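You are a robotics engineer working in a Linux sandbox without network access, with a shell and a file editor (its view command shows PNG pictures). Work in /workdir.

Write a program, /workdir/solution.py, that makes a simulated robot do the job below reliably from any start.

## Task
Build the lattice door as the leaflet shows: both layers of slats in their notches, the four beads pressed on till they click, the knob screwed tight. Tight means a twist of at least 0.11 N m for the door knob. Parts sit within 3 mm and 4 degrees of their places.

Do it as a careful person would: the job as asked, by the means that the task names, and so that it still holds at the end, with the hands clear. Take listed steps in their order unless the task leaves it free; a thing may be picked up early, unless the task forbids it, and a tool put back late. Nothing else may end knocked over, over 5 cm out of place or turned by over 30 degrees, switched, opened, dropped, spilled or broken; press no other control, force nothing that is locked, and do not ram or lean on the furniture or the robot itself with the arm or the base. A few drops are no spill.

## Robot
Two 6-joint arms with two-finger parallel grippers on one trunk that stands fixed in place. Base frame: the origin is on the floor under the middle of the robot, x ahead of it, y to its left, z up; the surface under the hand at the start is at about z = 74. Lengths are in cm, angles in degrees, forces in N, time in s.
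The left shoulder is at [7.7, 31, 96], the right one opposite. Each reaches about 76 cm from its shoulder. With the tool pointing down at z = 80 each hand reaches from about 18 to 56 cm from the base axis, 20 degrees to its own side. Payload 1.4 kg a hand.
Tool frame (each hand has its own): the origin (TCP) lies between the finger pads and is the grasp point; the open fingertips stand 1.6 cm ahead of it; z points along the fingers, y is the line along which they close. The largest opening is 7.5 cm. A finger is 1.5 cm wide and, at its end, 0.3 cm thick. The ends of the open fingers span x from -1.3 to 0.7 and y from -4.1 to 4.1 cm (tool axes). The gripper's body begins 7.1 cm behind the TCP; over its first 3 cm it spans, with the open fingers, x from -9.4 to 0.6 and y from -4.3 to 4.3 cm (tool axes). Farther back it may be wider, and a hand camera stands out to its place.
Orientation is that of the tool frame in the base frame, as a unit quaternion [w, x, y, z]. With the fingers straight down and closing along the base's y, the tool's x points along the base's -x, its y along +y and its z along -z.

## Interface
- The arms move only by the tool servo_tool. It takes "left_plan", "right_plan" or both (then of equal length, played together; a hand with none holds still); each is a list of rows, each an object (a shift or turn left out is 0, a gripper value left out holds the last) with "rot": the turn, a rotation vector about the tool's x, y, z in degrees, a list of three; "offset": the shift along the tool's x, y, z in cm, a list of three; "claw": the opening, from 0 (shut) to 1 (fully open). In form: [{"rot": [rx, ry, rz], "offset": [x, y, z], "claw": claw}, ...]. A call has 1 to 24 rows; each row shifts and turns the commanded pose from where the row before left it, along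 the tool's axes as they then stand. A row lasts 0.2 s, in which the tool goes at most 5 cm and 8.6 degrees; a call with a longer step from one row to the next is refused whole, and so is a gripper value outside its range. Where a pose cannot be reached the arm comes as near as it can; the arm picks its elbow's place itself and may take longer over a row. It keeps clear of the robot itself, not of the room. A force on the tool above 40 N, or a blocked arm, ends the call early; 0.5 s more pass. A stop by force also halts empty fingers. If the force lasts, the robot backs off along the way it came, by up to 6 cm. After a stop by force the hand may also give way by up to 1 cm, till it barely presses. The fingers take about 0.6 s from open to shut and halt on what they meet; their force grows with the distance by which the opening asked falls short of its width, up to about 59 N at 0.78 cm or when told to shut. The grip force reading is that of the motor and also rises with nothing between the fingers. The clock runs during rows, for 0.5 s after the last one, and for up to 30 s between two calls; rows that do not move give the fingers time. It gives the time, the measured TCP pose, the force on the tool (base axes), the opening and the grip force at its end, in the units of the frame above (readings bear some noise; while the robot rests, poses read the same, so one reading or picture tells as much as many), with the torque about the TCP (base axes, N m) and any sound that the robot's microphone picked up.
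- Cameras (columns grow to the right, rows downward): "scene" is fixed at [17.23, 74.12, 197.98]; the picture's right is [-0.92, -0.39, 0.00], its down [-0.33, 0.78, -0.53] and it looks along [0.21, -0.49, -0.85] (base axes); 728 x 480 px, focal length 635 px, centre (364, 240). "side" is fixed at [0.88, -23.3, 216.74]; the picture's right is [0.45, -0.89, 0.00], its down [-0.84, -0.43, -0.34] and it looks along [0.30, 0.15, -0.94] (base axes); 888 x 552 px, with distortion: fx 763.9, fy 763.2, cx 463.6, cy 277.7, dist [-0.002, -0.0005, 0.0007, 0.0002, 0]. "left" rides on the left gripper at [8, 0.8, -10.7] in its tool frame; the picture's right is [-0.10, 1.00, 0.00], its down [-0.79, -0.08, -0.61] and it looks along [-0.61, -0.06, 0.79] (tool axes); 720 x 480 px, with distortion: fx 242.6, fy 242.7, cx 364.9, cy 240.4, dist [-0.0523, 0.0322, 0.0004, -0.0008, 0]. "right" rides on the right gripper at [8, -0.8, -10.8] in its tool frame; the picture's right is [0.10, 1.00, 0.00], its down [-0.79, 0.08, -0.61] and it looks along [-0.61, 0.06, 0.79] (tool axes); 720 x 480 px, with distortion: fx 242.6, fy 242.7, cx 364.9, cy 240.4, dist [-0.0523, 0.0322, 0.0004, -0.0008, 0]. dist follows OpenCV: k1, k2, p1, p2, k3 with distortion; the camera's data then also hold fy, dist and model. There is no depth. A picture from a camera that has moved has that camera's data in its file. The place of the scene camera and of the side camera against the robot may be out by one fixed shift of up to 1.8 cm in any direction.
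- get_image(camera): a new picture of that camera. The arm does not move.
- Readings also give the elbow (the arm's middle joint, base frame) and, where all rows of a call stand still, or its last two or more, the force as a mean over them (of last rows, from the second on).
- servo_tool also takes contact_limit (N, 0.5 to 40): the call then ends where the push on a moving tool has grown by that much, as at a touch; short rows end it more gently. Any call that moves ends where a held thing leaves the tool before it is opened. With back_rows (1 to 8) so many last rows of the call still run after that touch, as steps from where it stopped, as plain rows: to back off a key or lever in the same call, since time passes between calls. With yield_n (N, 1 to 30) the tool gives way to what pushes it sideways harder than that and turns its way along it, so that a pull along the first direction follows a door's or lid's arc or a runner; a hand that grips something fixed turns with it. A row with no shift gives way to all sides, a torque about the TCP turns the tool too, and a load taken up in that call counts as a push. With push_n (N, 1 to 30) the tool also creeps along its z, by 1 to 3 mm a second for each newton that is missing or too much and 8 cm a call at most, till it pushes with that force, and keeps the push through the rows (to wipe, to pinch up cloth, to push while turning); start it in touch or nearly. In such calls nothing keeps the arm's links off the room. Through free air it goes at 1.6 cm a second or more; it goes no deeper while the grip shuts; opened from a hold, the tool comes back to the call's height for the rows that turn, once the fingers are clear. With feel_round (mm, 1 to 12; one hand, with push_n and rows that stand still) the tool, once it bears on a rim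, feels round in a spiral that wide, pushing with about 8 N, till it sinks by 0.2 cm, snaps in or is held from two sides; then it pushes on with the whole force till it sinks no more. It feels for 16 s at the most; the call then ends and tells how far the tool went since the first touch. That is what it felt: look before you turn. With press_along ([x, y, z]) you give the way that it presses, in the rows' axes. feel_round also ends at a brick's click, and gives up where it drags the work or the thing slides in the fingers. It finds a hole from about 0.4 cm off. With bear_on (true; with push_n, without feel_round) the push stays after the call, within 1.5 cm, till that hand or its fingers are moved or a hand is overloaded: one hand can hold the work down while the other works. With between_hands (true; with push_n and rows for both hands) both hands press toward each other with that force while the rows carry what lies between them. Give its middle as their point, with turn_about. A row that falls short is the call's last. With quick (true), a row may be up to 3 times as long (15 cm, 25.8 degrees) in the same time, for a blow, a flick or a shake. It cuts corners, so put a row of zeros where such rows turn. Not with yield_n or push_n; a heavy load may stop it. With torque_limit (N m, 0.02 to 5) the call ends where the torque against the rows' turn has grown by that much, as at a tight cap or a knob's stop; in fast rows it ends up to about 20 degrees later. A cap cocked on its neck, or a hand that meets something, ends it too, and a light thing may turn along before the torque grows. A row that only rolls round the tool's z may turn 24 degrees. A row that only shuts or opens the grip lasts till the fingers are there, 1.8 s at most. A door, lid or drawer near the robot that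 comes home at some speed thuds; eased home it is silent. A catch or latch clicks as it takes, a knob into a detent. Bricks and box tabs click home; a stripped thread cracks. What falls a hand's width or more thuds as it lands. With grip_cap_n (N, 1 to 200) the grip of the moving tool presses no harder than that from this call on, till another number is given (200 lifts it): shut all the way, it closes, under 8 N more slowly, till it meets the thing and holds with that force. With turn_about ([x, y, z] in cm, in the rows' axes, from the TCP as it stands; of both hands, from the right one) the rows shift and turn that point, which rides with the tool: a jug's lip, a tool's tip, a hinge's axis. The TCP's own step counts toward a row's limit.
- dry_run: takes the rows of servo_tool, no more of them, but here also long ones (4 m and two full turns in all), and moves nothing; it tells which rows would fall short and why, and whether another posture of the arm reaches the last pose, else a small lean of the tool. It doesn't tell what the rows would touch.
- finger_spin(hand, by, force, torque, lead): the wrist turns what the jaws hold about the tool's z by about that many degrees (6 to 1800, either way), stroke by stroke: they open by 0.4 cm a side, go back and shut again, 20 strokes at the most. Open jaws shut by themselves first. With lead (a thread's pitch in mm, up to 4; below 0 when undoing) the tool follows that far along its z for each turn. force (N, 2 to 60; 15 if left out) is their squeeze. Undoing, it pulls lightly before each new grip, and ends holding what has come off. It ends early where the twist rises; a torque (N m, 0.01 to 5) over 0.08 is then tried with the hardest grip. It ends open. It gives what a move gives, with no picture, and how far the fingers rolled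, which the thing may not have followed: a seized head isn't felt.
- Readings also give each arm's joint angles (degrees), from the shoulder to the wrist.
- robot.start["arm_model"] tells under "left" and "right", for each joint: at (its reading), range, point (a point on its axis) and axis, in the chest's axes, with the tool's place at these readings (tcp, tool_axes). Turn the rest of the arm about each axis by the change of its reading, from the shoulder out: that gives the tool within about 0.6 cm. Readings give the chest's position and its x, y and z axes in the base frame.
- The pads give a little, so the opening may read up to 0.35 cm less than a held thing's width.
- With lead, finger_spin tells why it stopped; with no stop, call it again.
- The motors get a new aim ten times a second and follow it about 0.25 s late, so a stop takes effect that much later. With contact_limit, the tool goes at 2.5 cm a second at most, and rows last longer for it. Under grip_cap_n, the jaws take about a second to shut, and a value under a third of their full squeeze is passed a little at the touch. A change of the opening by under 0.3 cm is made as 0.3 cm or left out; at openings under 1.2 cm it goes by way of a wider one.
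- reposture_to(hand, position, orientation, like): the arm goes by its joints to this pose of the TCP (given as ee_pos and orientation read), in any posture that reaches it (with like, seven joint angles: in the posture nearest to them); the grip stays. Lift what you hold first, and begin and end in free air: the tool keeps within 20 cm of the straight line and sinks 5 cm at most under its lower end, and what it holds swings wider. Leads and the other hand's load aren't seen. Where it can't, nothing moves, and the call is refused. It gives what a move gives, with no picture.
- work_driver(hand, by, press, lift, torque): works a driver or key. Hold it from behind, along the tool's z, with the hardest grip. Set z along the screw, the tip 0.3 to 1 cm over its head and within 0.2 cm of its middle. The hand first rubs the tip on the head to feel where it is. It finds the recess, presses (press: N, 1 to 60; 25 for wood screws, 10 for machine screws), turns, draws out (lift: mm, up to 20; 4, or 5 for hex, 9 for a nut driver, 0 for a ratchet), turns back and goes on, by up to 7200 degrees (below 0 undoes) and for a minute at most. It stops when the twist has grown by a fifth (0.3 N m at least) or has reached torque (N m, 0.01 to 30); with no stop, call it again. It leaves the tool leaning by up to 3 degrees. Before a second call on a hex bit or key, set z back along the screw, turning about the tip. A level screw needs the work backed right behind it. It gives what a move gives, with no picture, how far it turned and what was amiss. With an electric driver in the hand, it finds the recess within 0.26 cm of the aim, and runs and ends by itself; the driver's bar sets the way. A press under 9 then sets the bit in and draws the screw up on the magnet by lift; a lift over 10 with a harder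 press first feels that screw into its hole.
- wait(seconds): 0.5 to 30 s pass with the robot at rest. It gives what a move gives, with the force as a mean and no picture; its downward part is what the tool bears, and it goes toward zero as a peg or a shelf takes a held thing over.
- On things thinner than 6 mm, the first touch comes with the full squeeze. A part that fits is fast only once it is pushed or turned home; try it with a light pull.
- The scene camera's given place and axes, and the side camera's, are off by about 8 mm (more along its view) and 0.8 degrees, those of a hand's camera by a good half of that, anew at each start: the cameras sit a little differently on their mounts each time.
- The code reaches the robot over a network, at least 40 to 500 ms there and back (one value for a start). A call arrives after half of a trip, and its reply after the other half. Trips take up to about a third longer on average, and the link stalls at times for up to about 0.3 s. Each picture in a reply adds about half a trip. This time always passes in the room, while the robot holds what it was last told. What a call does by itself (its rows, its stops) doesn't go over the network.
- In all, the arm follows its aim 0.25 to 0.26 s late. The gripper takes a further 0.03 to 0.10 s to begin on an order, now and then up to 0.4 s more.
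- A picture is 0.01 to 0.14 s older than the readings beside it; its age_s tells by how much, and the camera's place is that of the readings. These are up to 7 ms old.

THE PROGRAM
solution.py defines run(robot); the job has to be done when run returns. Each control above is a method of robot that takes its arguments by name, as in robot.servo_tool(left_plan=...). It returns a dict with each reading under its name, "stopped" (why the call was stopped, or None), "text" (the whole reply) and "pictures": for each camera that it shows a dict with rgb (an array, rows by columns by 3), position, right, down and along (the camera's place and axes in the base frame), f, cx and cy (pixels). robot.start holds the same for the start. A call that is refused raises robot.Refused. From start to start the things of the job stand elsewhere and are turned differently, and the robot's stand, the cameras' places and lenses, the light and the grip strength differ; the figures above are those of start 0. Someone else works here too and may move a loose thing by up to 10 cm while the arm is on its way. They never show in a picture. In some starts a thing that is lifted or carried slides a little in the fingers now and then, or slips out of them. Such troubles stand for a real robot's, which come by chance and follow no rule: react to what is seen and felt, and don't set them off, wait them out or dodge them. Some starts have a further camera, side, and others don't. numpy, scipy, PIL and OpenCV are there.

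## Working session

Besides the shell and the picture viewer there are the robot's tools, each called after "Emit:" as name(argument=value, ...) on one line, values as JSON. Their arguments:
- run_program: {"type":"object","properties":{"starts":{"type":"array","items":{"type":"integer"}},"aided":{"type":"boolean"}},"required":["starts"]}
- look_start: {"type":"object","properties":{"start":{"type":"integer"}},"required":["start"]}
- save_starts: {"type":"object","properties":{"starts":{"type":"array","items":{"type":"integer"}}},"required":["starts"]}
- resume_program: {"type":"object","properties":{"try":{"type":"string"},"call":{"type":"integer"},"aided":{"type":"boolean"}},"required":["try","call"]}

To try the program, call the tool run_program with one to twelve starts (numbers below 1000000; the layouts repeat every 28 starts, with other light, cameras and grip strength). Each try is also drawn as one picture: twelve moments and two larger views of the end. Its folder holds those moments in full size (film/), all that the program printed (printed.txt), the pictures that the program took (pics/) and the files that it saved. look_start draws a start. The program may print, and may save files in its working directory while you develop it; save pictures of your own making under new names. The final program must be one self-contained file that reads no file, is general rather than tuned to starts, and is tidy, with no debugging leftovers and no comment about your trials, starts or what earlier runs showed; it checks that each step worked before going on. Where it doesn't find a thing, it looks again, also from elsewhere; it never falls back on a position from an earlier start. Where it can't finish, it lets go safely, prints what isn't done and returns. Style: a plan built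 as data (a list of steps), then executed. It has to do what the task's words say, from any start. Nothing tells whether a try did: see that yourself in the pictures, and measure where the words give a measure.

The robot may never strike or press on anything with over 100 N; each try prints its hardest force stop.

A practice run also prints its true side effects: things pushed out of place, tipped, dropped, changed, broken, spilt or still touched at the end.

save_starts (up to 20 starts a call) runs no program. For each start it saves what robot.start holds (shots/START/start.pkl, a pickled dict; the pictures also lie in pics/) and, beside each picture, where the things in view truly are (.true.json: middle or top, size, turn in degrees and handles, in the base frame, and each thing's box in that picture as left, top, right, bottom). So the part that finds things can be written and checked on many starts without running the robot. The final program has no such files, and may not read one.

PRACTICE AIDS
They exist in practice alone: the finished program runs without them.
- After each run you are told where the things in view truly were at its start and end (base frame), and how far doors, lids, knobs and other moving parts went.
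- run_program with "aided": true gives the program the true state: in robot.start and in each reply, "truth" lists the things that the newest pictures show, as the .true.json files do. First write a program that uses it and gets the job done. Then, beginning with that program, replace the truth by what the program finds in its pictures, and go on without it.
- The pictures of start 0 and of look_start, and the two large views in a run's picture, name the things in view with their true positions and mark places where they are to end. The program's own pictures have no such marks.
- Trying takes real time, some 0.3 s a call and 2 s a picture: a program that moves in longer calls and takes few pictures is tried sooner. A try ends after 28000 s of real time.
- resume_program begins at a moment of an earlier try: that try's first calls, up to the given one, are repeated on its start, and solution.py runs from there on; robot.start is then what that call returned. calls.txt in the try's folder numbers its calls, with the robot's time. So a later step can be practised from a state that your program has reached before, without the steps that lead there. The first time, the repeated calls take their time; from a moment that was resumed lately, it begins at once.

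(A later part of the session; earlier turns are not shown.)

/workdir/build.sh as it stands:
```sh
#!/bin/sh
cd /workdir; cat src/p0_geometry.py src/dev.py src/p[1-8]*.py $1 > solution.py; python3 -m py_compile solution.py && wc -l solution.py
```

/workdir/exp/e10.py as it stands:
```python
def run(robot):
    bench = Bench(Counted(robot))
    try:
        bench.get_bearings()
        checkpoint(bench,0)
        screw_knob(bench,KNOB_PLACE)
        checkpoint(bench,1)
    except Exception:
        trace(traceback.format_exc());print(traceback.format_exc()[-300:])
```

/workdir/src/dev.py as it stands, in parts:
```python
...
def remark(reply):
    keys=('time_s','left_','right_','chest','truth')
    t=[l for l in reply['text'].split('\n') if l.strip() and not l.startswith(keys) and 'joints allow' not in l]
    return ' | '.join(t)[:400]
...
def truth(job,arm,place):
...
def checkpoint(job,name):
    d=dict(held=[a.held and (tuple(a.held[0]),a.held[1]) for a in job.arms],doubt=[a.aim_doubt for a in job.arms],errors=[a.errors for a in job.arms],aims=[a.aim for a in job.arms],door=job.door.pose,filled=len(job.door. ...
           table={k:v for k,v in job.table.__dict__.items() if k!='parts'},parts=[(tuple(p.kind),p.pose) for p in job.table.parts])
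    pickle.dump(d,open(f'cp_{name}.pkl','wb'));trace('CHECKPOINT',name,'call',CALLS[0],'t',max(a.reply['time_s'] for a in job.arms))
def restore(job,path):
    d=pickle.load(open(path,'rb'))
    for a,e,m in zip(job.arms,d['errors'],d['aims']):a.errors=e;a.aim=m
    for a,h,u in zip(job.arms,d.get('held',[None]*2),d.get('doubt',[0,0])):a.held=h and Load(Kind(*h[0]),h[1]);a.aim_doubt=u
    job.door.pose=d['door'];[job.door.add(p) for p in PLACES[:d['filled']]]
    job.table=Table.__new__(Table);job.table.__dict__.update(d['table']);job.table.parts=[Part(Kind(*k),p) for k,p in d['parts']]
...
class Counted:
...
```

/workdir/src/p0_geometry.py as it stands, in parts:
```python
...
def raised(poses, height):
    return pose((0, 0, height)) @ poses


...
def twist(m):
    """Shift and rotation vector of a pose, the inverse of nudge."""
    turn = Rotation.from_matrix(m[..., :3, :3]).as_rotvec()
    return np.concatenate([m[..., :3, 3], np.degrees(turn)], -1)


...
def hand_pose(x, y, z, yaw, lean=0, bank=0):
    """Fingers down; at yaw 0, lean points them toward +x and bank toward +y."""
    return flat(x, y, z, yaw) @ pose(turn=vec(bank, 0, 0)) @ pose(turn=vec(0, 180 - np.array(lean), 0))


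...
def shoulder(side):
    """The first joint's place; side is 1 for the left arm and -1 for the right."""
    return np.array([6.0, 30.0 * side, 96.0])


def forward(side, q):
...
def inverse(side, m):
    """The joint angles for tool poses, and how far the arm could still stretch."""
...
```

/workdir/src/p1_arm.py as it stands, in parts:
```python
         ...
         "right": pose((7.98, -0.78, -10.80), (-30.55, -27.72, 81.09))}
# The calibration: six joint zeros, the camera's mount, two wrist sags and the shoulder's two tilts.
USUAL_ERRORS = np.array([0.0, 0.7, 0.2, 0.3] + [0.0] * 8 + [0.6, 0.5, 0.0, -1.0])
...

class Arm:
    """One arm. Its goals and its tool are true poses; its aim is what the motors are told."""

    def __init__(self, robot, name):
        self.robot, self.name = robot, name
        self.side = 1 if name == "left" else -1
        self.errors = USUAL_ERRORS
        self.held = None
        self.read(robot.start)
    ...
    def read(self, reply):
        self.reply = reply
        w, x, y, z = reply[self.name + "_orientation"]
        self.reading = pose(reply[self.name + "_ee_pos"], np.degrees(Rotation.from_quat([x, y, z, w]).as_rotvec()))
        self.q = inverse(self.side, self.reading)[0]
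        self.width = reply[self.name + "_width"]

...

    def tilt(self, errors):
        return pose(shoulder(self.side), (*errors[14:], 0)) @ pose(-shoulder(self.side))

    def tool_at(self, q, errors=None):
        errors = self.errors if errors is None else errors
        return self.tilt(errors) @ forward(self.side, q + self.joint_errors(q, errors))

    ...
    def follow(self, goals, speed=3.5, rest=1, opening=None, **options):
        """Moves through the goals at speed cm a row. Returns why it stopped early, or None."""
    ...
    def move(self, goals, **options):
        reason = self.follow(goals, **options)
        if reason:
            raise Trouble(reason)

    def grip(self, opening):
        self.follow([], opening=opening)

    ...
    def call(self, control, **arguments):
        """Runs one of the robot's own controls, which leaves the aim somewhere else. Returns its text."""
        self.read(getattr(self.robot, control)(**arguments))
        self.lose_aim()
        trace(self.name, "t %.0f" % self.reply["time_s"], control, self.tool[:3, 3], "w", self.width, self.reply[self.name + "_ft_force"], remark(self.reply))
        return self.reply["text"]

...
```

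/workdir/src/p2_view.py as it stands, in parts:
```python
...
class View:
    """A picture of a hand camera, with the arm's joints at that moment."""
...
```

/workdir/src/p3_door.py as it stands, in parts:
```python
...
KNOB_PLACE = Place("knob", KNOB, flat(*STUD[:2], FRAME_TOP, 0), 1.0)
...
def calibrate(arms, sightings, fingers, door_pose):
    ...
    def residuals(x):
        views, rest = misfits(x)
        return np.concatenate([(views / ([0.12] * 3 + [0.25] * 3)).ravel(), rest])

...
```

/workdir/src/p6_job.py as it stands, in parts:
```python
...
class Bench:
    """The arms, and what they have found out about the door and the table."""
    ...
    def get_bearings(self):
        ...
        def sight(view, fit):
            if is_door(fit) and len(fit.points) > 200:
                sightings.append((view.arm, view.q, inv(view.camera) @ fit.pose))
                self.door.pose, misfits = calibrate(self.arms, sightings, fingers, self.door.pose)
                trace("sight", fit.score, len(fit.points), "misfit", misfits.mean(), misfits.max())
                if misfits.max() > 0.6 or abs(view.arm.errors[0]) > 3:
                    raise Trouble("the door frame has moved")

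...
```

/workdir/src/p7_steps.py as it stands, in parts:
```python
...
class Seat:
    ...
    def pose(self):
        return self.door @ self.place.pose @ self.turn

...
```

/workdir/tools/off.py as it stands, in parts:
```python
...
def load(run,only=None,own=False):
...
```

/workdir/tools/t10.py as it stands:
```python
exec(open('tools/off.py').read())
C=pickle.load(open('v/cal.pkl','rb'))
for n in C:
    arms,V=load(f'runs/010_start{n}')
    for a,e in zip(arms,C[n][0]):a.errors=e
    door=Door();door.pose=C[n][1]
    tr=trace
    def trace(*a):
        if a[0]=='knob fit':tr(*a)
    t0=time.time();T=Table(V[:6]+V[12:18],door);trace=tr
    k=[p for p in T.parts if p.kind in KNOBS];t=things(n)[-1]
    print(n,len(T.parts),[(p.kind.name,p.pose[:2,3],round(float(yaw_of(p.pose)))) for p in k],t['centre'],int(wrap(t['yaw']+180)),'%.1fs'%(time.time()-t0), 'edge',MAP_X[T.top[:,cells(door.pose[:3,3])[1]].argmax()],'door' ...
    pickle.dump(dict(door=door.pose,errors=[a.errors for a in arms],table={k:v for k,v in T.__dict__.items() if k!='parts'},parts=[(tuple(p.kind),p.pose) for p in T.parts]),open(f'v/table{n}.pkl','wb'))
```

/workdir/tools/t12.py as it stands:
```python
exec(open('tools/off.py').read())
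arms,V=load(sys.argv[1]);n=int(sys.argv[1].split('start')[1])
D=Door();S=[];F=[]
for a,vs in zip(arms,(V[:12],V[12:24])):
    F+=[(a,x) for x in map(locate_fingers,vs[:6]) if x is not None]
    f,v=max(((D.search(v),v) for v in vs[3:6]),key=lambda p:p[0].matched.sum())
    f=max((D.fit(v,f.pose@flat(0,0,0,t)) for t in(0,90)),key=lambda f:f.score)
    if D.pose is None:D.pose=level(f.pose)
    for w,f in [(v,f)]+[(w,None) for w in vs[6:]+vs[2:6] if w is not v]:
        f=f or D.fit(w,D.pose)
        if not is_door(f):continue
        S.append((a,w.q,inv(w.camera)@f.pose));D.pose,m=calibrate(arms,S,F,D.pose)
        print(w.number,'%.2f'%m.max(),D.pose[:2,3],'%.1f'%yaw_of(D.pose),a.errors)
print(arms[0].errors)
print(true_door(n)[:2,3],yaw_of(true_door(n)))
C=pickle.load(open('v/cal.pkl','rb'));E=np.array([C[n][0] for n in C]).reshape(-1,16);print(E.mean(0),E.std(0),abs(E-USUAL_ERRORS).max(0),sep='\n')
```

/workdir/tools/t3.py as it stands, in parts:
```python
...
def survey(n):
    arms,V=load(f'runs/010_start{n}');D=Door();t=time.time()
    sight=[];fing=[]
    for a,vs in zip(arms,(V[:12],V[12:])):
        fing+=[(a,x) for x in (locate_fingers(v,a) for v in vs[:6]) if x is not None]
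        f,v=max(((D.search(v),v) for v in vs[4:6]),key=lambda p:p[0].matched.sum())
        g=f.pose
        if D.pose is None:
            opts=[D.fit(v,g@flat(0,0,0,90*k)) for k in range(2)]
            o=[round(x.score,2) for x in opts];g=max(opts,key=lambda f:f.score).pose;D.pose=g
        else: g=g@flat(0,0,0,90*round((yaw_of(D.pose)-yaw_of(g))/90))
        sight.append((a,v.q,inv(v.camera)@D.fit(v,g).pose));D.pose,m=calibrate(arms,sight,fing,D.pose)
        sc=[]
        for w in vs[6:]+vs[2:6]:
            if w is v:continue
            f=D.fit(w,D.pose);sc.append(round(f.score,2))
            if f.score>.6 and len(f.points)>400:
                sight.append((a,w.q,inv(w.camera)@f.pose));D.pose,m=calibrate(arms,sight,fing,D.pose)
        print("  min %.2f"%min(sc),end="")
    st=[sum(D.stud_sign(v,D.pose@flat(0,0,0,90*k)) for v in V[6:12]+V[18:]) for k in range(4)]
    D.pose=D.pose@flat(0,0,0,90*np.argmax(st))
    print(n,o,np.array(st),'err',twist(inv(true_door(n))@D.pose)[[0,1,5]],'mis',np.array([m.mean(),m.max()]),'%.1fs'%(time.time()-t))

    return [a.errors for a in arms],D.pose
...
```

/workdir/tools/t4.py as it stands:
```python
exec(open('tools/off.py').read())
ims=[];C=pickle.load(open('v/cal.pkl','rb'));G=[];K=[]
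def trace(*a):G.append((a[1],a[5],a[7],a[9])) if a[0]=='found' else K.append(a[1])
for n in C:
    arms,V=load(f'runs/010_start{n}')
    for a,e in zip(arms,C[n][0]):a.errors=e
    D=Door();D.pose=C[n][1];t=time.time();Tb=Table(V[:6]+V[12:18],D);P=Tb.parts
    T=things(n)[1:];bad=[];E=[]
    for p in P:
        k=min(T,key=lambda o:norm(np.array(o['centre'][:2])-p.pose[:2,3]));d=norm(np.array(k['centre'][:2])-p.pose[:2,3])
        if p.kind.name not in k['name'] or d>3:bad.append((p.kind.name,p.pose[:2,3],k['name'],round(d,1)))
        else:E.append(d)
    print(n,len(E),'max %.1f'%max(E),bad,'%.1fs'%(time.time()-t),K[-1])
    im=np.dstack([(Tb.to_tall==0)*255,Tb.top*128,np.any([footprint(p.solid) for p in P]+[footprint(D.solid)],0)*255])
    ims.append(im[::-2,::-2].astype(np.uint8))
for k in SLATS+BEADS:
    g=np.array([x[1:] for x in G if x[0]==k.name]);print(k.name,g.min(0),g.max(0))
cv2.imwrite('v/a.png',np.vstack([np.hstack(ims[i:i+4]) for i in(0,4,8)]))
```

```bash
cd /workdir; python3 - <<'E'
p='src/p1_arm.py';s=open(p).read()
a=s.index('# The calibration');b=s.index('class Arm')
s=s[:a]+'''# The calibration: six joint zeros, the camera's mount, two wrist sags, the shoulder's two tilts and its shift.
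USUAL_ERRORS = np.array([0.1, 0.9, 0.15, 0.2] + [0.0] * 8 + [0.7, 0.5, 0.0, -1.0, 0.17, 0.0, 0.09])
ERROR_SPREAD = np.array([0.5, 0.3, 0.3] + [2.2] * 3 + [0.4] * 6 + [0.2] * 2 + [0.25] * 2 + [0.15] * 3)
# The joints at which the fingertips are where they are read, whatever the joints' zeros.
HOME = inverse(1, hand_pose(38, 30, 90, 0))[0]


'''+s[b:]
s=s.replace('''    def tilt(self, errors):
        return pose(shoulder(self.side), (*errors[14:], 0)) @ pose(-shoulder(self.side))
''','''    def footing(self, errors):
        usual, actual = forward(self.side, HOME + [USUAL_ERRORS[:6], errors[:6]])[:, :3, 3]
        return pose(shoulder(self.side) + errors[16:] + usual - actual, (*errors[14:16], 0)) @ pose(-shoulder(self.side))
''').replace('self.tilt(','self.footing(')
open(p,'w').write(s)
p='src/p3_door.py';s=open(p).read()
s=s.replace('([0.12] * 3 + [0.25] * 3)','([0.09] * 3 + [0.17] * 3)')
open(p,'w').write(s)
p='src/p6_job.py';s=open(p).read()
s=s.replace('misfits.max() > 0.6 or abs(view.arm.errors[0]) > 3','misfits.max() > 0.6 or norm(view.arm.errors[16:]) > 0.9')
open(p,'w').write(s)
E
sed -i 's/locate_fingers(v,a)/locate_fingers(v)/' tools/t3.py; python3 tools/t3.py; python3 tools/t12.py runs/018_start11 2>&1 | sed -n '10,16p'; python3 tools/t10.py | grep -v "knob fit"
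```

```text
  min 0.80  min 0.770 [np.float64(0.82), np.float64(0.77)] [0.12 0.59 2.43 0.17] err [ 0.07  0.1  -0.12] mis [0.11 0.2 ] 4.3s
  min 0.74  min 0.765 [np.float64(0.85), np.float64(0.91)] [0.2  0.6  4.03 0.15] err [0.02 0.18 0.04] mis [0.1  0.23] 4.3s
  min 0.70  min 0.796 [np.float64(0.75), np.float64(0.8)] [-0.13  0.89  4.62  0.2 ] err [ 0.08  0.08 -0.3 ] mis [0.11 0.17] 4.5s
  min 0.77  min 0.8012 [np.float64(0.91), np.float64(0.84)] [-0.1   0.2   2.25 -0.02] err [ 0.03  0.01 -0.48] mis [0.08 0.12] 4.7s
  min 0.84  min 0.8015 [np.float64(0.86), np.float64(0.92)] [-0.02  0.34  4.47  0.08] err [ 0.01  0.   -0.32] mis [0.09 0.17] 4.1s
  min 0.75  min 0.7722 [np.float64(0.8), np.float64(0.88)] [0.5  0.28 6.35 0.25] err [ 0.   -0.08  0.06] mis [0.07 0.12] 4.6s
  min 0.79  min 0.7625 [np.float64(0.8), np.float64(0.75)] [-0.04  0.84  4.35  0.12] err [ 0.13  0.06 -0.38] mis [0.11 0.19] 4.3s
  min 0.77  min 0.8326 [np.float64(0.78), np.float64(0.85)] [0.61 0.19 5.9  0.23] err [ 0.11 -0.02  0.05] mis [0.1  0.22] 4.0s
  min 0.85  min 0.7627 [np.float64(0.85), np.float64(0.8)] [-0.09  0.12  2.28  0.03] err [0.06 0.   0.22] mis [0.1  0.14] 4.5s
  min 0.77  min 0.737 [np.float64(0.78), np.float64(0.83)] [-0.13  0.84  4.71  0.24] err [ 0.09  0.02 -0.62] mis [0.09 0.15] 4.2s
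  min 0.81  min 0.8110 [np.float64(0.92), np.float64(0.86)] [ 4.57  0.22  0.2  -0.11] err [0.02 0.03 0.06] mis [0.09 0.18] 4.7s
  min 0.81  min 0.823 [np.float64(0.88), np.float64(0.81)] [6.3  0.25 0.36 0.15] err [-0.01  0.02  0.5 ] mis [0.08 0.16] 4.4s
5 0.22 [39.52 -6.05] 90.8 [ 0.12  1.06  0.08  2.7   1.52  0.59 -0.1   0.09 -0.62 -0.16  0.52 -0.12  0.83  0.45  0.27 -1.1   0.17  0.    0.2 ]
17 0.21 [39.34 -5.95] 90.5 [ 0.41  0.73  0.1  -4.    0.91 -2.48 -0.05  0.13 -0.71 -0.01 -0.33 -0.08  0.7   0.5   0.07 -1.12  0.17 -0.09  0.1 ]
15 0.21 [39.31 -5.88] 90.5 [ 0.32  0.75  0.12 -4.39  0.77 -2.49 -0.05  0.13 -0.71  0.36 -0.29 -0.09  0.61  0.5   0.1  -0.96  0.18 -0.15  0.08]
16 0.21 [39.29 -5.86] 90.5 [ 0.39  0.76  0.11 -4.45  0.82 -2.41 -0.05  0.13 -0.71  0.34 -0.27 -0.09  0.64  0.5   0.11 -0.95  0.17 -0.17  0.08]
18 0.21 [39.26 -5.86] 90.4 [ 0.43  0.74  0.07 -4.45  0.7  -2.37 -0.05  0.13 -0.71  0.43 -0.23 -0.09  0.7   0.53  0.08 -0.94  0.17 -0.17  0.08]
[ 0.52  1.02  0.12  2.71  1.49  0.62 -0.1   0.09 -0.62 -0.16  0.51 -0.09  0.82  0.46  0.29 -1.11  0.17  0.17  0.21]
[39.3  -5.75] -89.99999999999999
0 15 [('lying knob', array([36.87,  0.62]), 112)] [36.7, 0.7, 75.2] 112 2.6s edge 30.25 door [55.82 -5.63]
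5 15 [('lying knob', array([32.35, 35.52]), -173)] [32.0, 35.6, 75.2] -173 2.7s edge 25.75 door [ 50.95 -15.65]
6 15 [('lying knob', array([46.38,  9.85]), -80)] [46.2, 9.8, 75.2] -80 2.7s edge 30.25 door [ 54.18 -10.23]
12 15 [('lying knob', array([29.01,  8.11]), 65)] [29.1, 8.1, 75.2] 66 2.4s edge 25.75 door [ 47.02 -12.91]
15 16 [('lying knob', array([21.78, 43.33]), 0)] [21.8, 43.4, 75.2] -1 2.4s edge 16.0 door [34.3   0.54]
22 15 [('lying knob', array([41.74, 54.18]), -66)] [41.5, 53.9, 75.2] -67 2.6s edge 25.5 door [41.54  0.66]
25 15 [('lying knob', array([34.06, 33.3 ]), -45)] [34.0, 33.3, 75.2] -44 2.5s edge 30.0 door [56.58  6.32]
26 15 [('lying knob', array([36.17, 49.6 ]), 9)] [35.9, 49.4, 75.2] 9 2.4s edge 30.25 door [56.26 -5.16]
27 15 [('lying knob', array([29.89, 26.14]), 137)] [29.8, 26.1, 75.2] 138 2.5s edge 21.0 door [36.49 -3.2 ]
7 15 [('lying knob', array([33.44, 50.01]), 138)] [33.1, 49.9, 75.2] 138 2.5s edge 25.5 door [52.32 -5.95]
10 15 [('lying knob', array([36.72, 47.79]), -67)] [36.5, 47.8, 75.2] -66 2.4s edge 21.0 door [41.97 -3.43]
3 16 [('lying knob', array([27.9 , 39.04]), -126)] [27.8, 39.0, 75.2] -127 2.4s edge 21.0 door [44.84  2.6 ]
```

```bash
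cd /workdir; python3 tools/t4.py 2>&1 | cut -c1-220 | grep -v "^[0-9]* 15 max .* \[\]" | tail -12; ./build.sh exp/e10.py
```

```text
22 14 max 0.3 [('lying knob', array([41.74, 54.18]), 'door knob', np.float64(0.4))] 2.7s lying knob
25 14 max 0.4 [('lying knob', array([34.06, 33.3 ]), 'door knob', np.float64(0.1))] 2.7s lying knob
26 14 max 0.4 [('lying knob', array([36.17, 49.6 ]), 'door knob', np.float64(0.3))] 2.4s lying knob
27 14 max 0.5 [('lying knob', array([29.89, 26.14]), 'door knob', np.float64(0.1))] 2.5s lying knob
7 14 max 0.4 [('lying knob', array([33.44, 50.01]), 'door knob', np.float64(0.4))] 2.6s lying knob
10 14 max 0.4 [('lying knob', array([36.72, 47.79]), 'door knob', np.float64(0.2))] 2.5s lying knob
3 14 max 0.4 [('short bead', array([83.7 , 60.59]), 'short bead', np.float64(29.7)), ('lying knob', array([27.9 , 39.04]), 'door knob', np.float64(0.1))] 2.5s lying knob
long slat [0.87 0.55 0.98] [0.95 0.6  1.  ]
medium slat [0.78 0.52 0.91] [0.96 0.6  1.  ]
short slat [0.81 0.52 0.33] [0.95 0.67 1.  ]
long bead [0.97 0.85 0.97] [1.04 1.01 1.  ]
short bead [0.55 0.73 0.32] [1.04 1.   1.  ]
1470 solution.py
```

Emit:
run_program(starts=[11], aided=true)

```text
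start 11: the program ran to its end; ended at 141 s after 76 calls; force stops 0; side effects: lattice knob is still touched; picture: runs/019_start11/film.png
truly, at the start (base frame, cm): door frame middle [39.3, -6.1, 75.8], turned -90.0 degrees; long slat middle [44.7, 14.5, 74.4], turned -3.0 degrees; medium slat middle [41.0, 19.0, 74.4], turned 0.0 degrees; medium slat middle [46.1, 23.3, 74.4], turned -6.0 degrees; short slat middle [41.2, 28.5, 74.4], turned 7.0 degrees; short slat middle [47.2, 47.7, 74.4], turned 138.0 degrees; long slat middle [43.7, -24.5, 74.4], turned 0.0 degrees; medium slat middle [38.3, -28.9, 74.4], turned -5.0 degrees; medium slat middle [34.3, -35.7, 74.4], turned -3.0 degrees; short slat middle [56.9, -37.2, 74.4], turned -69.0 degrees; short slat middle [44.4, -59.5, 74.4], turned 177.0 degrees; long bead middle [43.0, 33.0, 74.5], turned 0.0 degrees; short bead middle [50.4, 38.3, 74.5], turned -94.0 degrees; long bead middle [40.6, -42.3, 74.5], turned -4.0 degrees; short bead middle [45.8, -47.8, 74.5], turned -90.0 degrees; door knob middle [34.1, 45.9, 75.2], turned -40.0 degrees
truly, at the end (base frame, cm): door frame middle [39.3, -6.1, 75.8], turned -90.0 degrees; long slat middle [44.7, 14.5, 74.4], turned -3.0 degrees; medium slat middle [41.0, 19.0, 74.4], turned 0.0 degrees; medium slat middle [46.1, 23.3, 74.4], turned -6.0 degrees; short slat middle [41.2, 28.5, 74.4], turned 7.0 degrees; short slat middle [47.2, 47.7, 74.4], turned 138.0 degrees; long slat middle [43.7, -24.5, 74.4], turned 0.0 degrees; medium slat middle [38.3, -28.9, 74.4], turned -5.0 degrees; medium slat middle [34.3, -35.7, 74.4], turned -3.0 degrees; short slat middle [56.9, -37.2, 74.4], turned -69.0 degrees; short slat middle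 [44.4, -59.5, 74.4], turned 177.0 degrees; long bead middle [43.0, 33.0, 74.5], turned 0.0 degrees; short bead middle [50.4, 38.3, 74.5], turned -94.0 degrees; long bead middle [40.6, -42.3, 74.5], turned -4.0 degrees; short bead middle [45.8, -47.8, 74.5], turned -90.0 degrees; door knob middle [39.2, 7.0, 79.3], turned -30.0 degrees
```

```bash
cd /workdir; sed -n '/^door \[/,$p' runs/019_start11/log.txt | cut -c1-200
```

```text
door [39.24 -5.86] -89.59 [array([ 0.56,  1.05,  0.13,  2.62,  1.51,  0.66, -0.1 ,  0.09, -0.62, -0.12,  0.57, -0.07,  0.86,  0.46,  0.27, -1.1 ,  0.17,  0.19,  0.2 ]), array([ 0.47,  0.72,  0.05, -4.
CHECKPOINT 0 call 50 t 80.90
costs [50.32]
===== knob [-12.8   0. ] lying knob [34.37 46.08] 9.43 left [  1.16   0.     1.97  52.63  -0.   172.13] SPOT knob [32.  52.5] -45.00
right t 88 at [ 28.11 -44.95  94.69] lag [ 0.11  0.04 -0.3 ] [0.03 0.35 0.16] w 7.50 
left t 94 at [33.34 46.75 82.8 ] lag [-0.14 -0.08 -0.18] [-0.45  0.13  0.2 ] w 3.50 
view 25 left
knob fit lying knob [0.15 0.04 0.3 ] contrast 1.66 [2081, 3185, 3186, 2772, 2777, 2776, 3185]
left t 96 at [33.36 47.03 77.6 ] lag [0.03 0.14 0.14] [ 0.31 -0.05  0.47] w 3.50 
left t 97 at [33.3  46.95 76.16] lag [-0.03  0.06  0.19] [ 0.24 -0.13  0.19] w 3.50 
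left t 98 at [33.3  46.92 76.17] lag [-0.03  0.03  0.2 ] [ 0.1  -0.07  0.3 ] w 2.38 
left t 100 at [33.28 46.91 82.75] lag [-0.06  0.02 -0.23] [-0.41  0.14 -0.25] w 2.38 
left t 105 at [32.12 50.8  83.39] lag [-0.1  -0.14 -0.24] [0.18 0.68 0.24] w 2.38 
left t 109 at [31.21 53.12 83.91] lag [-0.16 -0.01 -0.06] [-0.03  0.82 -0.17] w 2.38 
left t 110 at [31.23 53.16 77.97] lag [-0.14  0.04  0.  ] [-0.06  0.82  0.02] w 2.38 
left t 112 at [31.18 53.15 77.15] lag [-0.19  0.02  0.43] [ 0.04  0.62 -0.15] w 2.38 
left t 113 at [31.22 53.24 77.13] lag [-0.15  0.11  0.41] [-0.1   0.65 -0.2 ] w 3.58 
left t 115 at [31.18 53.25 82.47] lag [-0.2   0.13 -0.24] [ 0.23  0.48 -0.49] w 3.58 
costs [0.69]
===== knob [-12.8   0. ] knob [32.  52.5] 0.63 left [ 0.    0.    3.15 -0.    0.   -0.  ]
left t 120 at [31.87 52.54 84.11] lag [-0.08 -0.01  0.07] [-0.17 -0.19  0.23] w 3.58 
left t 122 at [31.93 52.52 84.22] lag [-0.06  0.02  0.07] [-0.   -0.24  0.29] w 3.58 
view 26 left
knob fit knob [-0.54 -0.39  0.  ] contrast 1.62 [2821, 2024, 2035, 2076, 2081, 2072, 2024]
left t 124 at [31.67 53.21 78.79] lag [0.06 0.17 0.15] [ 0.11 -0.25  0.05] w 3.58 
left t 125 at [31.54 53.12 77.35] lag [-0.07  0.08  0.21] [ 0.03 -0.17  0.05] w 3.58 
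left t 126 at [31.57 53.11 77.31] lag [-0.04  0.07  0.17] [ 0.03 -0.33  0.13] w 2.35 
left t 128 at [31.53 52.9  83.79] lag [-0.07 -0.14 -0.37] [-0.29  0.15  0.13] w 2.35 
left t 133 at [43.44 19.5  84.3 ] lag [-0.06  0.02 -0.  ] [-0.43 -0.14 -0.56] w 2.35 
left t 136 at [39.13  6.87 84.38] lag [-0.04  0.    0.02] [ 0.02 -0.16 -0.55] w 2.35 
left t 137 at [39.2   6.83 82.17] lag [ 0.04 -0.03  0.22] [ 0.02 -0.16 -0.55] w 2.35 
view 27 left
door fit 0.87 360 [ 0.    0.04  0.04  0.28 -0.16  0.06]
left t 140 at [39.32  6.84 80.72] lag [ 0.16 -0.03  0.16] [ 0.12 -0.11 -0.17] w 2.35 
knob [-0.09 -0.13  0.76  0.13  0.11  0.17]
left t 141 at [39.32  6.84 80.72] lag [ 0.16 -0.03  0.16] [ 0.12 -0.11 -0.17] w 2.35 
TRUTH knob [ 0.05 -0.1   1.05] yaw -30.00 tilt 1 z [77.6, 80.9] frame [39.3, -6.1, 75.8] -90.00
CHECKPOINT 1 call 76 t 140.70
```

```bash
cd /workdir; cat > exp/e11.py <<'E'
def run(robot):
    b = Bench(Counted(robot));restore(b,'/workdir/runs/019_start11/cp_1.pkl');a=b.arms[0]
    g=a.goal
    def T():
        View(a);truth(b,a,KNOB_PLACE)
    for d in (.4,.8,1.4):
        a.move([raised(g,-d)],speed=.3,rest=2);T()
    for by in (90,360,720,720):
        a.call('finger_spin',hand='left',by=by,force=15,torque=0.16,lead=1.0);T()
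E
./build.sh exp/e11.py
```

```text
1470 solution.py
```

Emit:
resume_program(try="019_start11", call=76, aided=true)

```text
start 11: the program ran to its end; ended at 352 s after 21 calls; force stops 0; side effects: none; picture: runs/020_start11/film.png
truly, at the start (base frame, cm): door frame middle [39.3, -6.1, 75.8], turned -90.0 degrees; long slat middle [44.7, 14.5, 74.4], turned -3.0 degrees; medium slat middle [41.0, 19.0, 74.4], turned 0.0 degrees; medium slat middle [46.1, 23.3, 74.4], turned -6.0 degrees; short slat middle [41.2, 28.5, 74.4], turned 7.0 degrees; short slat middle [47.2, 47.7, 74.4], turned 138.0 degrees; long slat middle [43.7, -24.5, 74.4], turned 0.0 degrees; medium slat middle [38.3, -28.9, 74.4], turned -5.0 degrees; medium slat middle [34.3, -35.7, 74.4], turned -3.0 degrees; short slat middle [56.9, -37.2, 74.4], turned -69.0 degrees; short slat middle [44.4, -59.5, 74.4], turned 177.0 degrees; long bead middle [43.0, 33.0, 74.5], turned 0.0 degrees; short bead middle [50.4, 38.3, 74.5], turned -94.0 degrees; long bead middle [40.6, -42.3, 74.5], turned -4.0 degrees; short bead middle [45.8, -47.8, 74.5], turned -90.0 degrees; door knob middle [34.1, 45.9, 75.2], turned -40.0 degrees
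truly, at the end (base frame, cm): door frame middle [39.4, -6.4, 75.8], turned -89.0 degrees; long slat middle [44.7, 14.5, 74.4], turned -3.0 degrees; medium slat middle [41.0, 19.0, 74.4], turned 0.0 degrees; medium slat middle [46.1, 23.3, 74.4], turned -6.0 degrees; short slat middle [41.2, 28.5, 74.4], turned 7.0 degrees; short slat middle [47.2, 47.7, 74.4], turned 138.0 degrees; long slat middle [43.7, -24.5, 74.4], turned 0.0 degrees; medium slat middle [38.3, -28.9, 74.4], turned -5.0 degrees; medium slat middle [34.3, -35.7, 74.4], turned -3.0 degrees; short slat middle [56.9, -37.2, 74.4], turned -69.0 degrees; short slat middle [44.4, -59.5, 74.4], turned 177.0 degrees; long bead middle [43.0, 33.0, 74.5], turned 0.0 degrees; short bead middle [50.4, 38.3, 74.5], turned -94.0 degrees; long bead middle [40.6, -42.3, 74.5], turned -4.0 degrees; short bead middle [45.8, -47.8, 74.5], turned -90.0 degrees; door knob middle [39.1, 6.8, 78.8], turned -88.0 degrees
```

```bash
cd /workdir; cat runs/020_start11/log.txt | grep -v "^view" | cut -c1-520
```

```text
left t 142 at [39.32  6.9  80.43] lag [0.16 0.02 0.28] [ 0.21 -0.17 -0.08] w 2.35 
left t 143 at [39.32  6.9  80.42] lag [0.16 0.02 0.27] [ 0.21 -0.17 -0.08] w 2.35 
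TRUTH knob [ 0.05 -0.1   0.75] yaw -30.00 tilt 1 z [77.4, 80.7] frame [39.3, -6.1, 75.8] -90.00
left t 145 at [39.28  6.84 80.2 ] lag [ 0.12 -0.03  0.44] [ 0.19 -0.01 -0.08] w 2.35 
left t 146 at [39.28  6.85 80.2 ] lag [ 0.12 -0.02  0.44] [ 0.19 -0.01 -0.08] w 2.35 
TRUTH knob [ 0.05 -0.1   0.55] yaw -30.00 tilt 0 z [77.1, 80.4] frame [39.3, -6.1, 75.8] -90.00
left t 148 at [39.26  6.81 80.15] lag [ 0.1  -0.05  0.99] [ 0.19 -0.01 -0.08] w 2.35 
left t 149 at [39.26  6.8  80.16] lag [ 0.1  -0.06  1.  ] [ 0.19 -0.01 -0.08] w 2.35 
TRUTH knob [ 0.05 -0.1   0.55] yaw -30.00 tilt 0 z [77.1, 80.4] frame [39.3, -6.1, 75.8] -90.00
left t 211 finger_spin [39.36  6.76 78.55] w 7.47 [-0.1, -0.3, 0.8] fingers rolled: 62.0 | strokes: 3
left t 212 at [39.36  6.76 78.55] lag [0. 0. 0.] [ 0.   -0.    0.13] w 7.47 
TRUTH knob [ 0.05 -0.1   0.55] yaw 1.00 tilt 0 z [77.1, 80.4] frame [39.4, -6.3, 75.8] -90.00
left t 249 finger_spin [38.68  6.56 78.37] w 2.27 [-0.4, 0.3, 0.1] fingers rolled: 3.0 | strokes: 3 | stopped: the arm has no room for the strokes
left t 251 at [38.67  6.54 78.38] lag [-0.02 -0.02  0.01] [-0.  0. -0.] w 2.23 
TRUTH knob [0.05 0.   0.55] yaw 1.00 tilt 0 z [77.1, 80.4] frame [39.4, -6.4, 75.8] -90.00
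left t 311 finger_spin [38.88  5.75 77.68] w 7.50 [0.7, -1.0, 0.7] fingers rolled: 3.0 | strokes: 3
left t 312 at [38.88  5.75 77.68] lag [0. 0. 0.] [-0. -0. -0.] w 7.50 
TRUTH knob [0.05 0.   0.55] yaw 1.00 tilt 0 z [77.1, 80.4] frame [39.3, -6.2, 75.8] -90.00
left t 351 finger_spin [38.79  6.06 75.95] w 7.50 [0.8, -0.3, 1.4] stopped: the force on the tool changed by as much as was asked; the commanded pose is now the measured one | fingers rolled: 1.0 | strokes: 1
left t 352 at [38.78  6.06 75.95] lag [-0.01  0.    0.  ] [ 0.02 -0.11 -0.  ] w 7.50 
TRUTH knob [-0.05 -0.07  0.55] yaw 1.00 tilt 0 z [77.1, 80.4] frame [39.4, -6.4, 75.8] -89.00
```

```bash
cd /workdir; cat > exp/e11.py <<'E'
def run(robot):
    b = Bench(Counted(robot));restore(b,'/workdir/runs/019_start11/cp_1.pkl');a=b.arms[0]
    g=a.goal
    def T():
        View(a);truth(b,a,KNOB_PLACE)
    def tq():
        F=np.array(a.reply['left_ft_force']);M=np.array(a.reply['left_ft_torque']);R=a.reading[:3,:3]
        return np.r_[R[:,2]@M,R[:,2]@(M+np.cross(R[:,0]*.0442,F)),F]
    def at(roll,d):return raised(g,-d)@pose(turn=(0,0,roll))
    a.move([at(0,1.2)],speed=.3,rest=2)
    def arc(r0,r1,d):return [at(r,d) for r in np.linspace(r0,r1,int(abs(r1-r0)/7.4)+2)[1:]]
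    a.move(arc(0,45,1.2))
    for k in range(22):
        a.grip(3.3);a.move(arc(45,-45,.7));a.grip(0);t0=tq()
        r=a.follow(arc(-45,45,1.2),torque_limit=0.15)
        trace('STROKE',k,t0,tq(),r)
        if k%3==0 or r:T()
        if r:break
    checkpoint(b,2)
E
./build.sh exp/e11.py
```

```text
1480 solution.py
```

Emit:
resume_program(try="019_start11", call=76, aided=true)

```text
start 11: the program ran to its end; ended at 392 s after 106 calls; force stops 0; side effects: lattice knob is still touched; picture: runs/021_start11/film.png
truly, at the start (base frame, cm): door frame middle [39.3, -6.1, 75.8], turned -90.0 degrees; long slat middle [44.7, 14.5, 74.4], turned -3.0 degrees; medium slat middle [41.0, 19.0, 74.4], turned 0.0 degrees; medium slat middle [46.1, 23.3, 74.4], turned -6.0 degrees; short slat middle [41.2, 28.5, 74.4], turned 7.0 degrees; short slat middle [47.2, 47.7, 74.4], turned 138.0 degrees; long slat middle [43.7, -24.5, 74.4], turned 0.0 degrees; medium slat middle [38.3, -28.9, 74.4], turned -5.0 degrees; medium slat middle [34.3, -35.7, 74.4], turned -3.0 degrees; short slat middle [56.9, -37.2, 74.4], turned -69.0 degrees; short slat middle [44.4, -59.5, 74.4], turned 177.0 degrees; long bead middle [43.0, 33.0, 74.5], turned 0.0 degrees; short bead middle [50.4, 38.3, 74.5], turned -94.0 degrees; long bead middle [40.6, -42.3, 74.5], turned -4.0 degrees; short bead middle [45.8, -47.8, 74.5], turned -90.0 degrees; door knob middle [34.1, 45.9, 75.2], turned -40.0 degrees
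truly, at the end (base frame, cm): door frame middle [39.4, -6.2, 75.8], turned -90.0 degrees; long slat middle [44.7, 14.5, 74.4], turned -3.0 degrees; medium slat middle [41.0, 19.0, 74.4], turned 0.0 degrees; medium slat middle [46.1, 23.3, 74.4], turned -6.0 degrees; short slat middle [41.2, 28.5, 74.4], turned 7.0 degrees; short slat middle [47.2, 47.7, 74.4], turned 138.0 degrees; long slat middle [43.7, -24.5, 74.4], turned 0.0 degrees; medium slat middle [38.3, -28.9, 74.4], turned -5.0 degrees; medium slat middle [34.3, -35.7, 74.4], turned -3.0 degrees; short slat middle [56.9, -37.2, 74.4], turned -69.0 degrees; short slat middle [44.4, -59.5, 74.4], turned 177.0 degrees; long bead middle [43.0, 33.0, 74.5], turned 0.0 degrees; short bead middle [50.4, 38.3, 74.5], turned -94.0 degrees; long bead middle [40.6, -42.3, 74.5], turned -4.0 degrees; short bead middle [45.8, -47.8, 74.5], turned -90.0 degrees; door knob middle [39.4, 7.0, 78.3], turned 123.0 degrees
```

```bash
cd /workdir; cat runs/021_start11/log.txt | grep -v "^view" | grep -v lag| cut -c1-250; grep lag runs/021_start11/log.txt | tail -7 | cut -c1-250
```

```text
STROKE 0 [ 0.04  0.03  1.5  -0.9   1.3 ] [-0.03 -0.14 -2.4   0.9   3.1 ] None
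TRUTH knob [-0.05 -0.1   0.45] yaw 16.00 tilt 0 z [77.1, 80.4] frame [39.3, -6.2, 75.8] -90.00
STROKE 1 [ 0.05  0.   -0.3  -1.    0.7 ] [-0.   -0.07 -1.7   0.6   3.5 ] None
STROKE 2 [ 0.04  0.02 -2.2   0.8  -0.4 ] [-0.    0.06  0.7  -1.3   2.3 ] None
STROKE 3 [ 0.03  0.04  1.   -0.4  -0.5 ] [-0.07  0.08  1.9  -3.6   0.2 ] None
TRUTH knob [ 0.05 -0.1   0.45] yaw 19.00 tilt 0 z [77.0, 80.3] frame [39.3, -6.3, 75.8] -90.00
STROKE 4 [-0.01 -0.02  0.2  -0.2   0.6 ] [-0.04  0.03  0.6  -1.9   2.4 ] None
STROKE 5 [ 0.03 -0.02 -1.   -0.9   0.1 ] [-0.06 -0.08 -0.5   0.3   2.9 ] None
STROKE 6 [ 0.02 -0.    0.4  -0.7  -0.4 ] [ 0.02 -0.08 -2.1   1.    1.8 ] None
TRUTH knob [-0.05 -0.1   0.35] yaw 21.00 tilt 0 z [77.0, 80.3] frame [39.3, -6.3, 75.8] -90.00
STROKE 7 [ 0.03 -0.01 -2.    0.2   0.5 ] [-0.03  0.09  2.1  -1.5   1.5 ] None
STROKE 8 [ 0.02  0.01 -3.    1.5  -0.1 ] [-0.07 -0.09 -1.2  -0.9   3.6 ] None
STROKE 9 [ 0.03 -0.01  0.2  -1.1   0.6 ] [-0.07  0.03  1.9  -0.8   3.5 ] None
TRUTH knob [-0.05  0.    0.35] yaw 23.00 tilt 0 z [76.9, 80.2] frame [39.3, -6.3, 75.8] -90.00
STROKE 10 [ 0.07  0.04  2.9  -2.5   1.  ] [-0.01 -0.    0.   -0.1   1.5 ] None
STROKE 11 [ 0.05  0.03 -1.6   0.5   0.6 ] [-0.05  0.03  1.1  -1.3   2.6 ] None
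STROKE 12 [0.01 0.04 0.8  0.2  0.2 ] [-0.03 -0.2  -3.4   2.2   1.8 ] None
TRUTH knob [0.05 0.   0.25] yaw 25.00 tilt 0 z [76.9, 80.2] frame [39.3, -6.2, 75.8] -90.00
STROKE 13 [-0.02 -0.05 -2.    0.3  -0.5 ] [-0.06  0.02  0.7  -1.9   3.9 ] None
STROKE 14 [ 0.02  0.01  0.3  -0.5   1.  ] [-0.06  0.05  1.1  -2.5   2.5 ] None
STROKE 15 [-0.02 -0.04  0.7  -0.8   1.  ] [-0.09 -0.02  0.7  -1.4   3.7 ] None
TRUTH knob [0.05 0.   0.25] yaw 28.00 tilt 0 z [76.8, 80.1] frame [39.3, -6.2, 75.8] -90.00
STROKE 16 [ 0.01  0.01  0.5  -0.4   0.4 ] [-0.07 -0.07 -0.1   0.    2.3 ] None
STROKE 17 [ 0.01  0.01  1.7  -0.9   0.6 ] [-0.06  0.02  0.9  -1.7   4.  ] None
STROKE 18 [ 0.07  0.05 -0.1  -0.4   0.7 ] [-0.03  0.03  0.4  -1.4   2.8 ] None
TRUTH knob [0.05 0.   0.15] yaw 31.00 tilt 0 z [76.7, 80.0] frame [39.4, -6.2, 75.8] -90.00
STROKE 19 [-0.03 -0.08 -1.2  -0.6   0.  ] [-0.06 -0.    0.7  -1.2   3.3 ] None
STROKE 20 [ 0.03  0.01  0.8  -0.9   0.4 ] [-0.07  0.19  4.   -5.    0.6 ] None
STROKE 21 [ 0.01 -0.02  0.2  -0.9   0.9 ] [-0.05 -0.02  0.   -1.4   3.3 ] None
TRUTH knob [-0.05  0.    0.05] yaw 33.00 tilt 0 z [76.7, 80.0] frame [39.4, -6.2, 75.8] -90.00
CHECKPOINT 2 call 106 t 392.40
left t 376 at [39.52  6.99 79.92] lag [0.36 0.12 0.07] [ 0.08 -0.28 -0.01] w 2.35 
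left t 382 at [39.38  7.   79.88] lag [0.23 0.14 0.52] [-0.05 -0.58 -0.55] w 2.35 
left t 383 at [39.39  6.96 79.77] lag [0.24 0.09 0.42] [-0.14 -0.65 -0.19] w 3.35 
left t 386 at [39.47  7.05 79.92] lag [0.31 0.18 0.06] [0.29 0.03 0.23] w 3.35 
left t 387 at [39.5   7.03 79.91] lag [0.34 0.16 0.05] [ 0.14 -0.06 -0.02] w 2.35 
left t 391 at [39.39  7.01 79.86] lag [0.23 0.15 0.49] [ 0.25 -0.4  -0.71] w 2.35 
left t 392 at [39.39  7.01 79.85] lag [0.23 0.15 0.48] [ 0.25 -0.4  -0.71] w 2.35 
```

```bash
cd /workdir; tail -2 runs/021_start11/calls.txt | cut -c1-100; cat > exp/e12.py <<'E'
def run(robot):
    b = Bench(Counted(robot));restore(b,'/workdir/runs/019_start11/cp_1.pkl');a=b.arms[0]
    g=a.goal;a.aim=pickle.load(open('/workdir/runs/021_start11/cp_2.pkl','rb'))['aims'][0]
    def T():
        View(a);truth(b,a,KNOB_PLACE)
    def tq():
        F=np.array(a.reply['left_ft_force']);M=np.array(a.reply['left_ft_torque']);R=a.reading[:3,:3]
        return np.r_[R[:,2]@M,R[:,2]@(M+np.cross(R[:,0]*.0442,F)),F,twist(inv(a.aim)@a.reading)[5]]
    def at(roll,d):return raised(g,-d)@pose(turn=(0,0,roll))
    def arc(r0,r1,d):return [at(r,d) for r in np.linspace(r0,r1,int(abs(r1-r0)/7.4)+2)[1:]]
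    last=45
    for k in range(6):
        a.grip(3.3);a.move(arc(last,-45,.9));a.grip(0);t0=tq()
        for last in range(-30,46,15):
            r=a.follow(arc(last-15,last,1.4),rest=2)
            trace('STROKE',k,last,tq(),r,remark(a.reply))
            if k>0:T()
            if tq()[0]<-.6:return
E
./build.sh exp/e12.py
```

```text
181 391.4 s get_image
182 392.4 s servo_tool
1479 solution.py
```

Emit:
resume_program(try="021_start11", call=182, aided=true)

```text
start 11: the program ran to its end; ended at 475 s after 69 calls; force stops 0; side effects: lattice knob is still touched; picture: runs/022_start11/film.png
truly, at the start (base frame, cm): door frame middle [39.3, -6.1, 75.8], turned -90.0 degrees; long slat middle [44.7, 14.5, 74.4], turned -3.0 degrees; medium slat middle [41.0, 19.0, 74.4], turned 0.0 degrees; medium slat middle [46.1, 23.3, 74.4], turned -6.0 degrees; short slat middle [41.2, 28.5, 74.4], turned 7.0 degrees; short slat middle [47.2, 47.7, 74.4], turned 138.0 degrees; long slat middle [43.7, -24.5, 74.4], turned 0.0 degrees; medium slat middle [38.3, -28.9, 74.4], turned -5.0 degrees; medium slat middle [34.3, -35.7, 74.4], turned -3.0 degrees; short slat middle [56.9, -37.2, 74.4], turned -69.0 degrees; short slat middle [44.4, -59.5, 74.4], turned 177.0 degrees; long bead middle [43.0, 33.0, 74.5], turned 0.0 degrees; short bead middle [50.4, 38.3, 74.5], turned -94.0 degrees; long bead middle [40.6, -42.3, 74.5], turned -4.0 degrees; short bead middle [45.8, -47.8, 74.5], turned -90.0 degrees; door knob middle [34.1, 45.9, 75.2], turned -40.0 degrees
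truly, at the end (base frame, cm): door frame middle [39.3, -6.1, 75.8], turned -91.0 degrees; long slat middle [44.7, 14.5, 74.4], turned -3.0 degrees; medium slat middle [41.0, 19.0, 74.4], turned 0.0 degrees; medium slat middle [46.1, 23.3, 74.4], turned -6.0 degrees; short slat middle [41.2, 28.5, 74.4], turned 7.0 degrees; short slat middle [47.2, 47.7, 74.4], turned 138.0 degrees; long slat middle [43.7, -24.5, 74.4], turned 0.0 degrees; medium slat middle [38.3, -28.9, 74.4], turned -5.0 degrees; medium slat middle [34.3, -35.7, 74.4], turned -3.0 degrees; short slat middle [56.9, -37.2, 74.4], turned -69.0 degrees; short slat middle [44.4, -59.5, 74.4], turned 177.0 degrees; long bead middle [43.0, 33.0, 74.5], turned 0.0 degrees; short bead middle [50.4, 38.3, 74.5], turned -94.0 degrees; long bead middle [40.6, -42.3, 74.5], turned -4.0 degrees; short bead middle [45.8, -47.8, 74.5], turned -90.0 degrees; door knob middle [39.6, 7.1, 78.3], turned -32.0 degrees
```

```bash
cd /workdir; cat runs/022_start11/log.txt | grep -v "^view" | grep -v lag| sed 's/TRUTH knob//' | cut -c1-150 | awk '/^STROKE/{printf "\n%s",$0;next}{printf " |%s",$0}' | cut -c1-190
```

```text
STROKE 0 -30 [-0.12 -0.14 -1.1   0.4   2.   -0.51] None 
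STROKE 0 -15 [-0.04 -0.02  1.6  -1.7   3.4  -0.83] None 
STROKE 0 0 [-0.05 -0.02  0.8  -0.6   2.9  -0.49] None 
STROKE 0 15 [-0.03 -0.04 -0.3  -0.6   3.9  -0.61] None 
STROKE 0 30 [-0.03 -0.04 -0.3   0.    2.   -0.41] None 
STROKE 0 45 [-0.07 -0.03  1.    0.2   3.5  -0.29] None 
STROKE 1 -30 [-0.04 -0.06  0.5  -0.9   2.9  -0.51] None  | [0.05 0.   0.05] yaw 20.00 tilt 0 z [76.7, 80.0] frame [39.4, -6.1, 75.8] -90.00
STROKE 1 -15 [-0.04 -0.06  0.6  -1.4   2.9  -0.73] None  | [0.05 0.   0.05] yaw 5.00 tilt 0 z [76.7, 80.0] frame [39.4, -6.1, 75.8] -90.00
STROKE 1 0 [-0.09 -0.06  1.4  -1.9   3.2  -0.9 ] None  | [0.05 0.   0.05] yaw -10.00 tilt 0 z [76.7, 80.0] frame [39.4, -6.1, 75.8] -90.00
STROKE 1 15 [-0.15 -0.19 -1.    1.    2.6  -1.66] None  | [0.05 0.   0.05] yaw -24.00 tilt 0 z [76.6, 80.0] frame [39.4, -6.1, 75.8] -90.00
STROKE 1 30 [-0.54 -0.49  1.   -1.    2.8  -3.75] None  | [0.05 0.1  0.05] yaw -31.00 tilt 0 z [76.6, 79.9] frame [39.4, -6.1, 75.8] -90.00
STROKE 1 45 [-0.57 -0.49  0.8  -1.8   5.   -3.38] None  | [ 0.05 -0.13  0.05] yaw -30.00 tilt 0 z [76.6, 80.0] frame [39.4, -6.1, 75.8] -91.00
STROKE 2 -30 [-0.46 -0.44  2.   -1.3   1.9  -3.34] None  | [0.05 0.1  0.05] yaw -31.00 tilt 0 z [76.6, 80.0] frame [39.4, -6.1, 75.8] -90.00
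STROKE 2 -15 [-0.42 -0.43  1.3  -2.1   3.4  -2.68] None  | [ 0.05 -0.13  0.05] yaw -31.00 tilt 0 z [76.6, 79.9] frame [39.4, -6.1, 75.8] -91.00
STROKE 2 0 [-0.41 -0.45 -0.6  -1.4   1.5  -3.03] None  | [ 0.05 -0.13  0.05] yaw -31.00 tilt 0 z [76.6, 80.0] frame [39.4, -6.1, 75.8] -91.00
STROKE 2 15 [-0.45 -0.41  1.1  -3.1   2.5  -3.35] None  | [0.05 0.07 0.05] yaw -31.00 tilt 0 z [76.6, 79.9] frame [39.3, -6.1, 75.8] -91.00
STROKE 2 30 [-0.54 -0.44  1.9  -1.6   3.1  -3.66] None  | [0.05 0.07 0.05] yaw -31.00 tilt 0 z [76.6, 79.9] frame [39.3, -6.1, 75.8] -91.00
STROKE 2 45 [-0.53 -0.43  1.5  -1.5   3.9  -3.11] None  | [0.05 0.07 0.05] yaw -31.00 tilt 0 z [76.6, 80.0] frame [39.3, -6.1, 75.8] -91.00
STROKE 3 -30 [-0.47 -0.46  0.6  -0.1   2.1  -2.98] None  | [0.05 0.07 0.05] yaw -31.00 tilt 0 z [76.6, 80.0] frame [39.3, -6.1, 75.8] -91.00
STROKE 3 -15 [-0.37 -0.35  1.8  -1.7   2.1  -2.78] None  | [0.05 0.07 0.05] yaw -31.00 tilt 0 z [76.6, 80.0] frame [39.3, -6.1, 75.8] -91.00
STROKE 3 0 [-0.37 -0.47 -2.4   0.3   2.5  -2.61] None  | [-0.05  0.07  0.05] yaw -31.00 tilt 0 z [76.6, 79.9] frame [39.3, -6.1, 75.8] -91.00
STROKE 3 15 [-0.49 -0.46  0.7  -2.1   3.6  -3.6 ] None  | [-0.05  0.07  0.05] yaw -31.00 tilt 0 z [76.6, 79.9] frame [39.3, -6.1, 75.8] -91.00
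STROKE 3 30 [-0.6  -0.56  0.4  -2.2   3.2  -3.9 ] None  | [-0.05  0.07  0.05] yaw -31.00 tilt 0 z [76.6, 80.0] frame [39.3, -6.1, 75.8] -91.00
```

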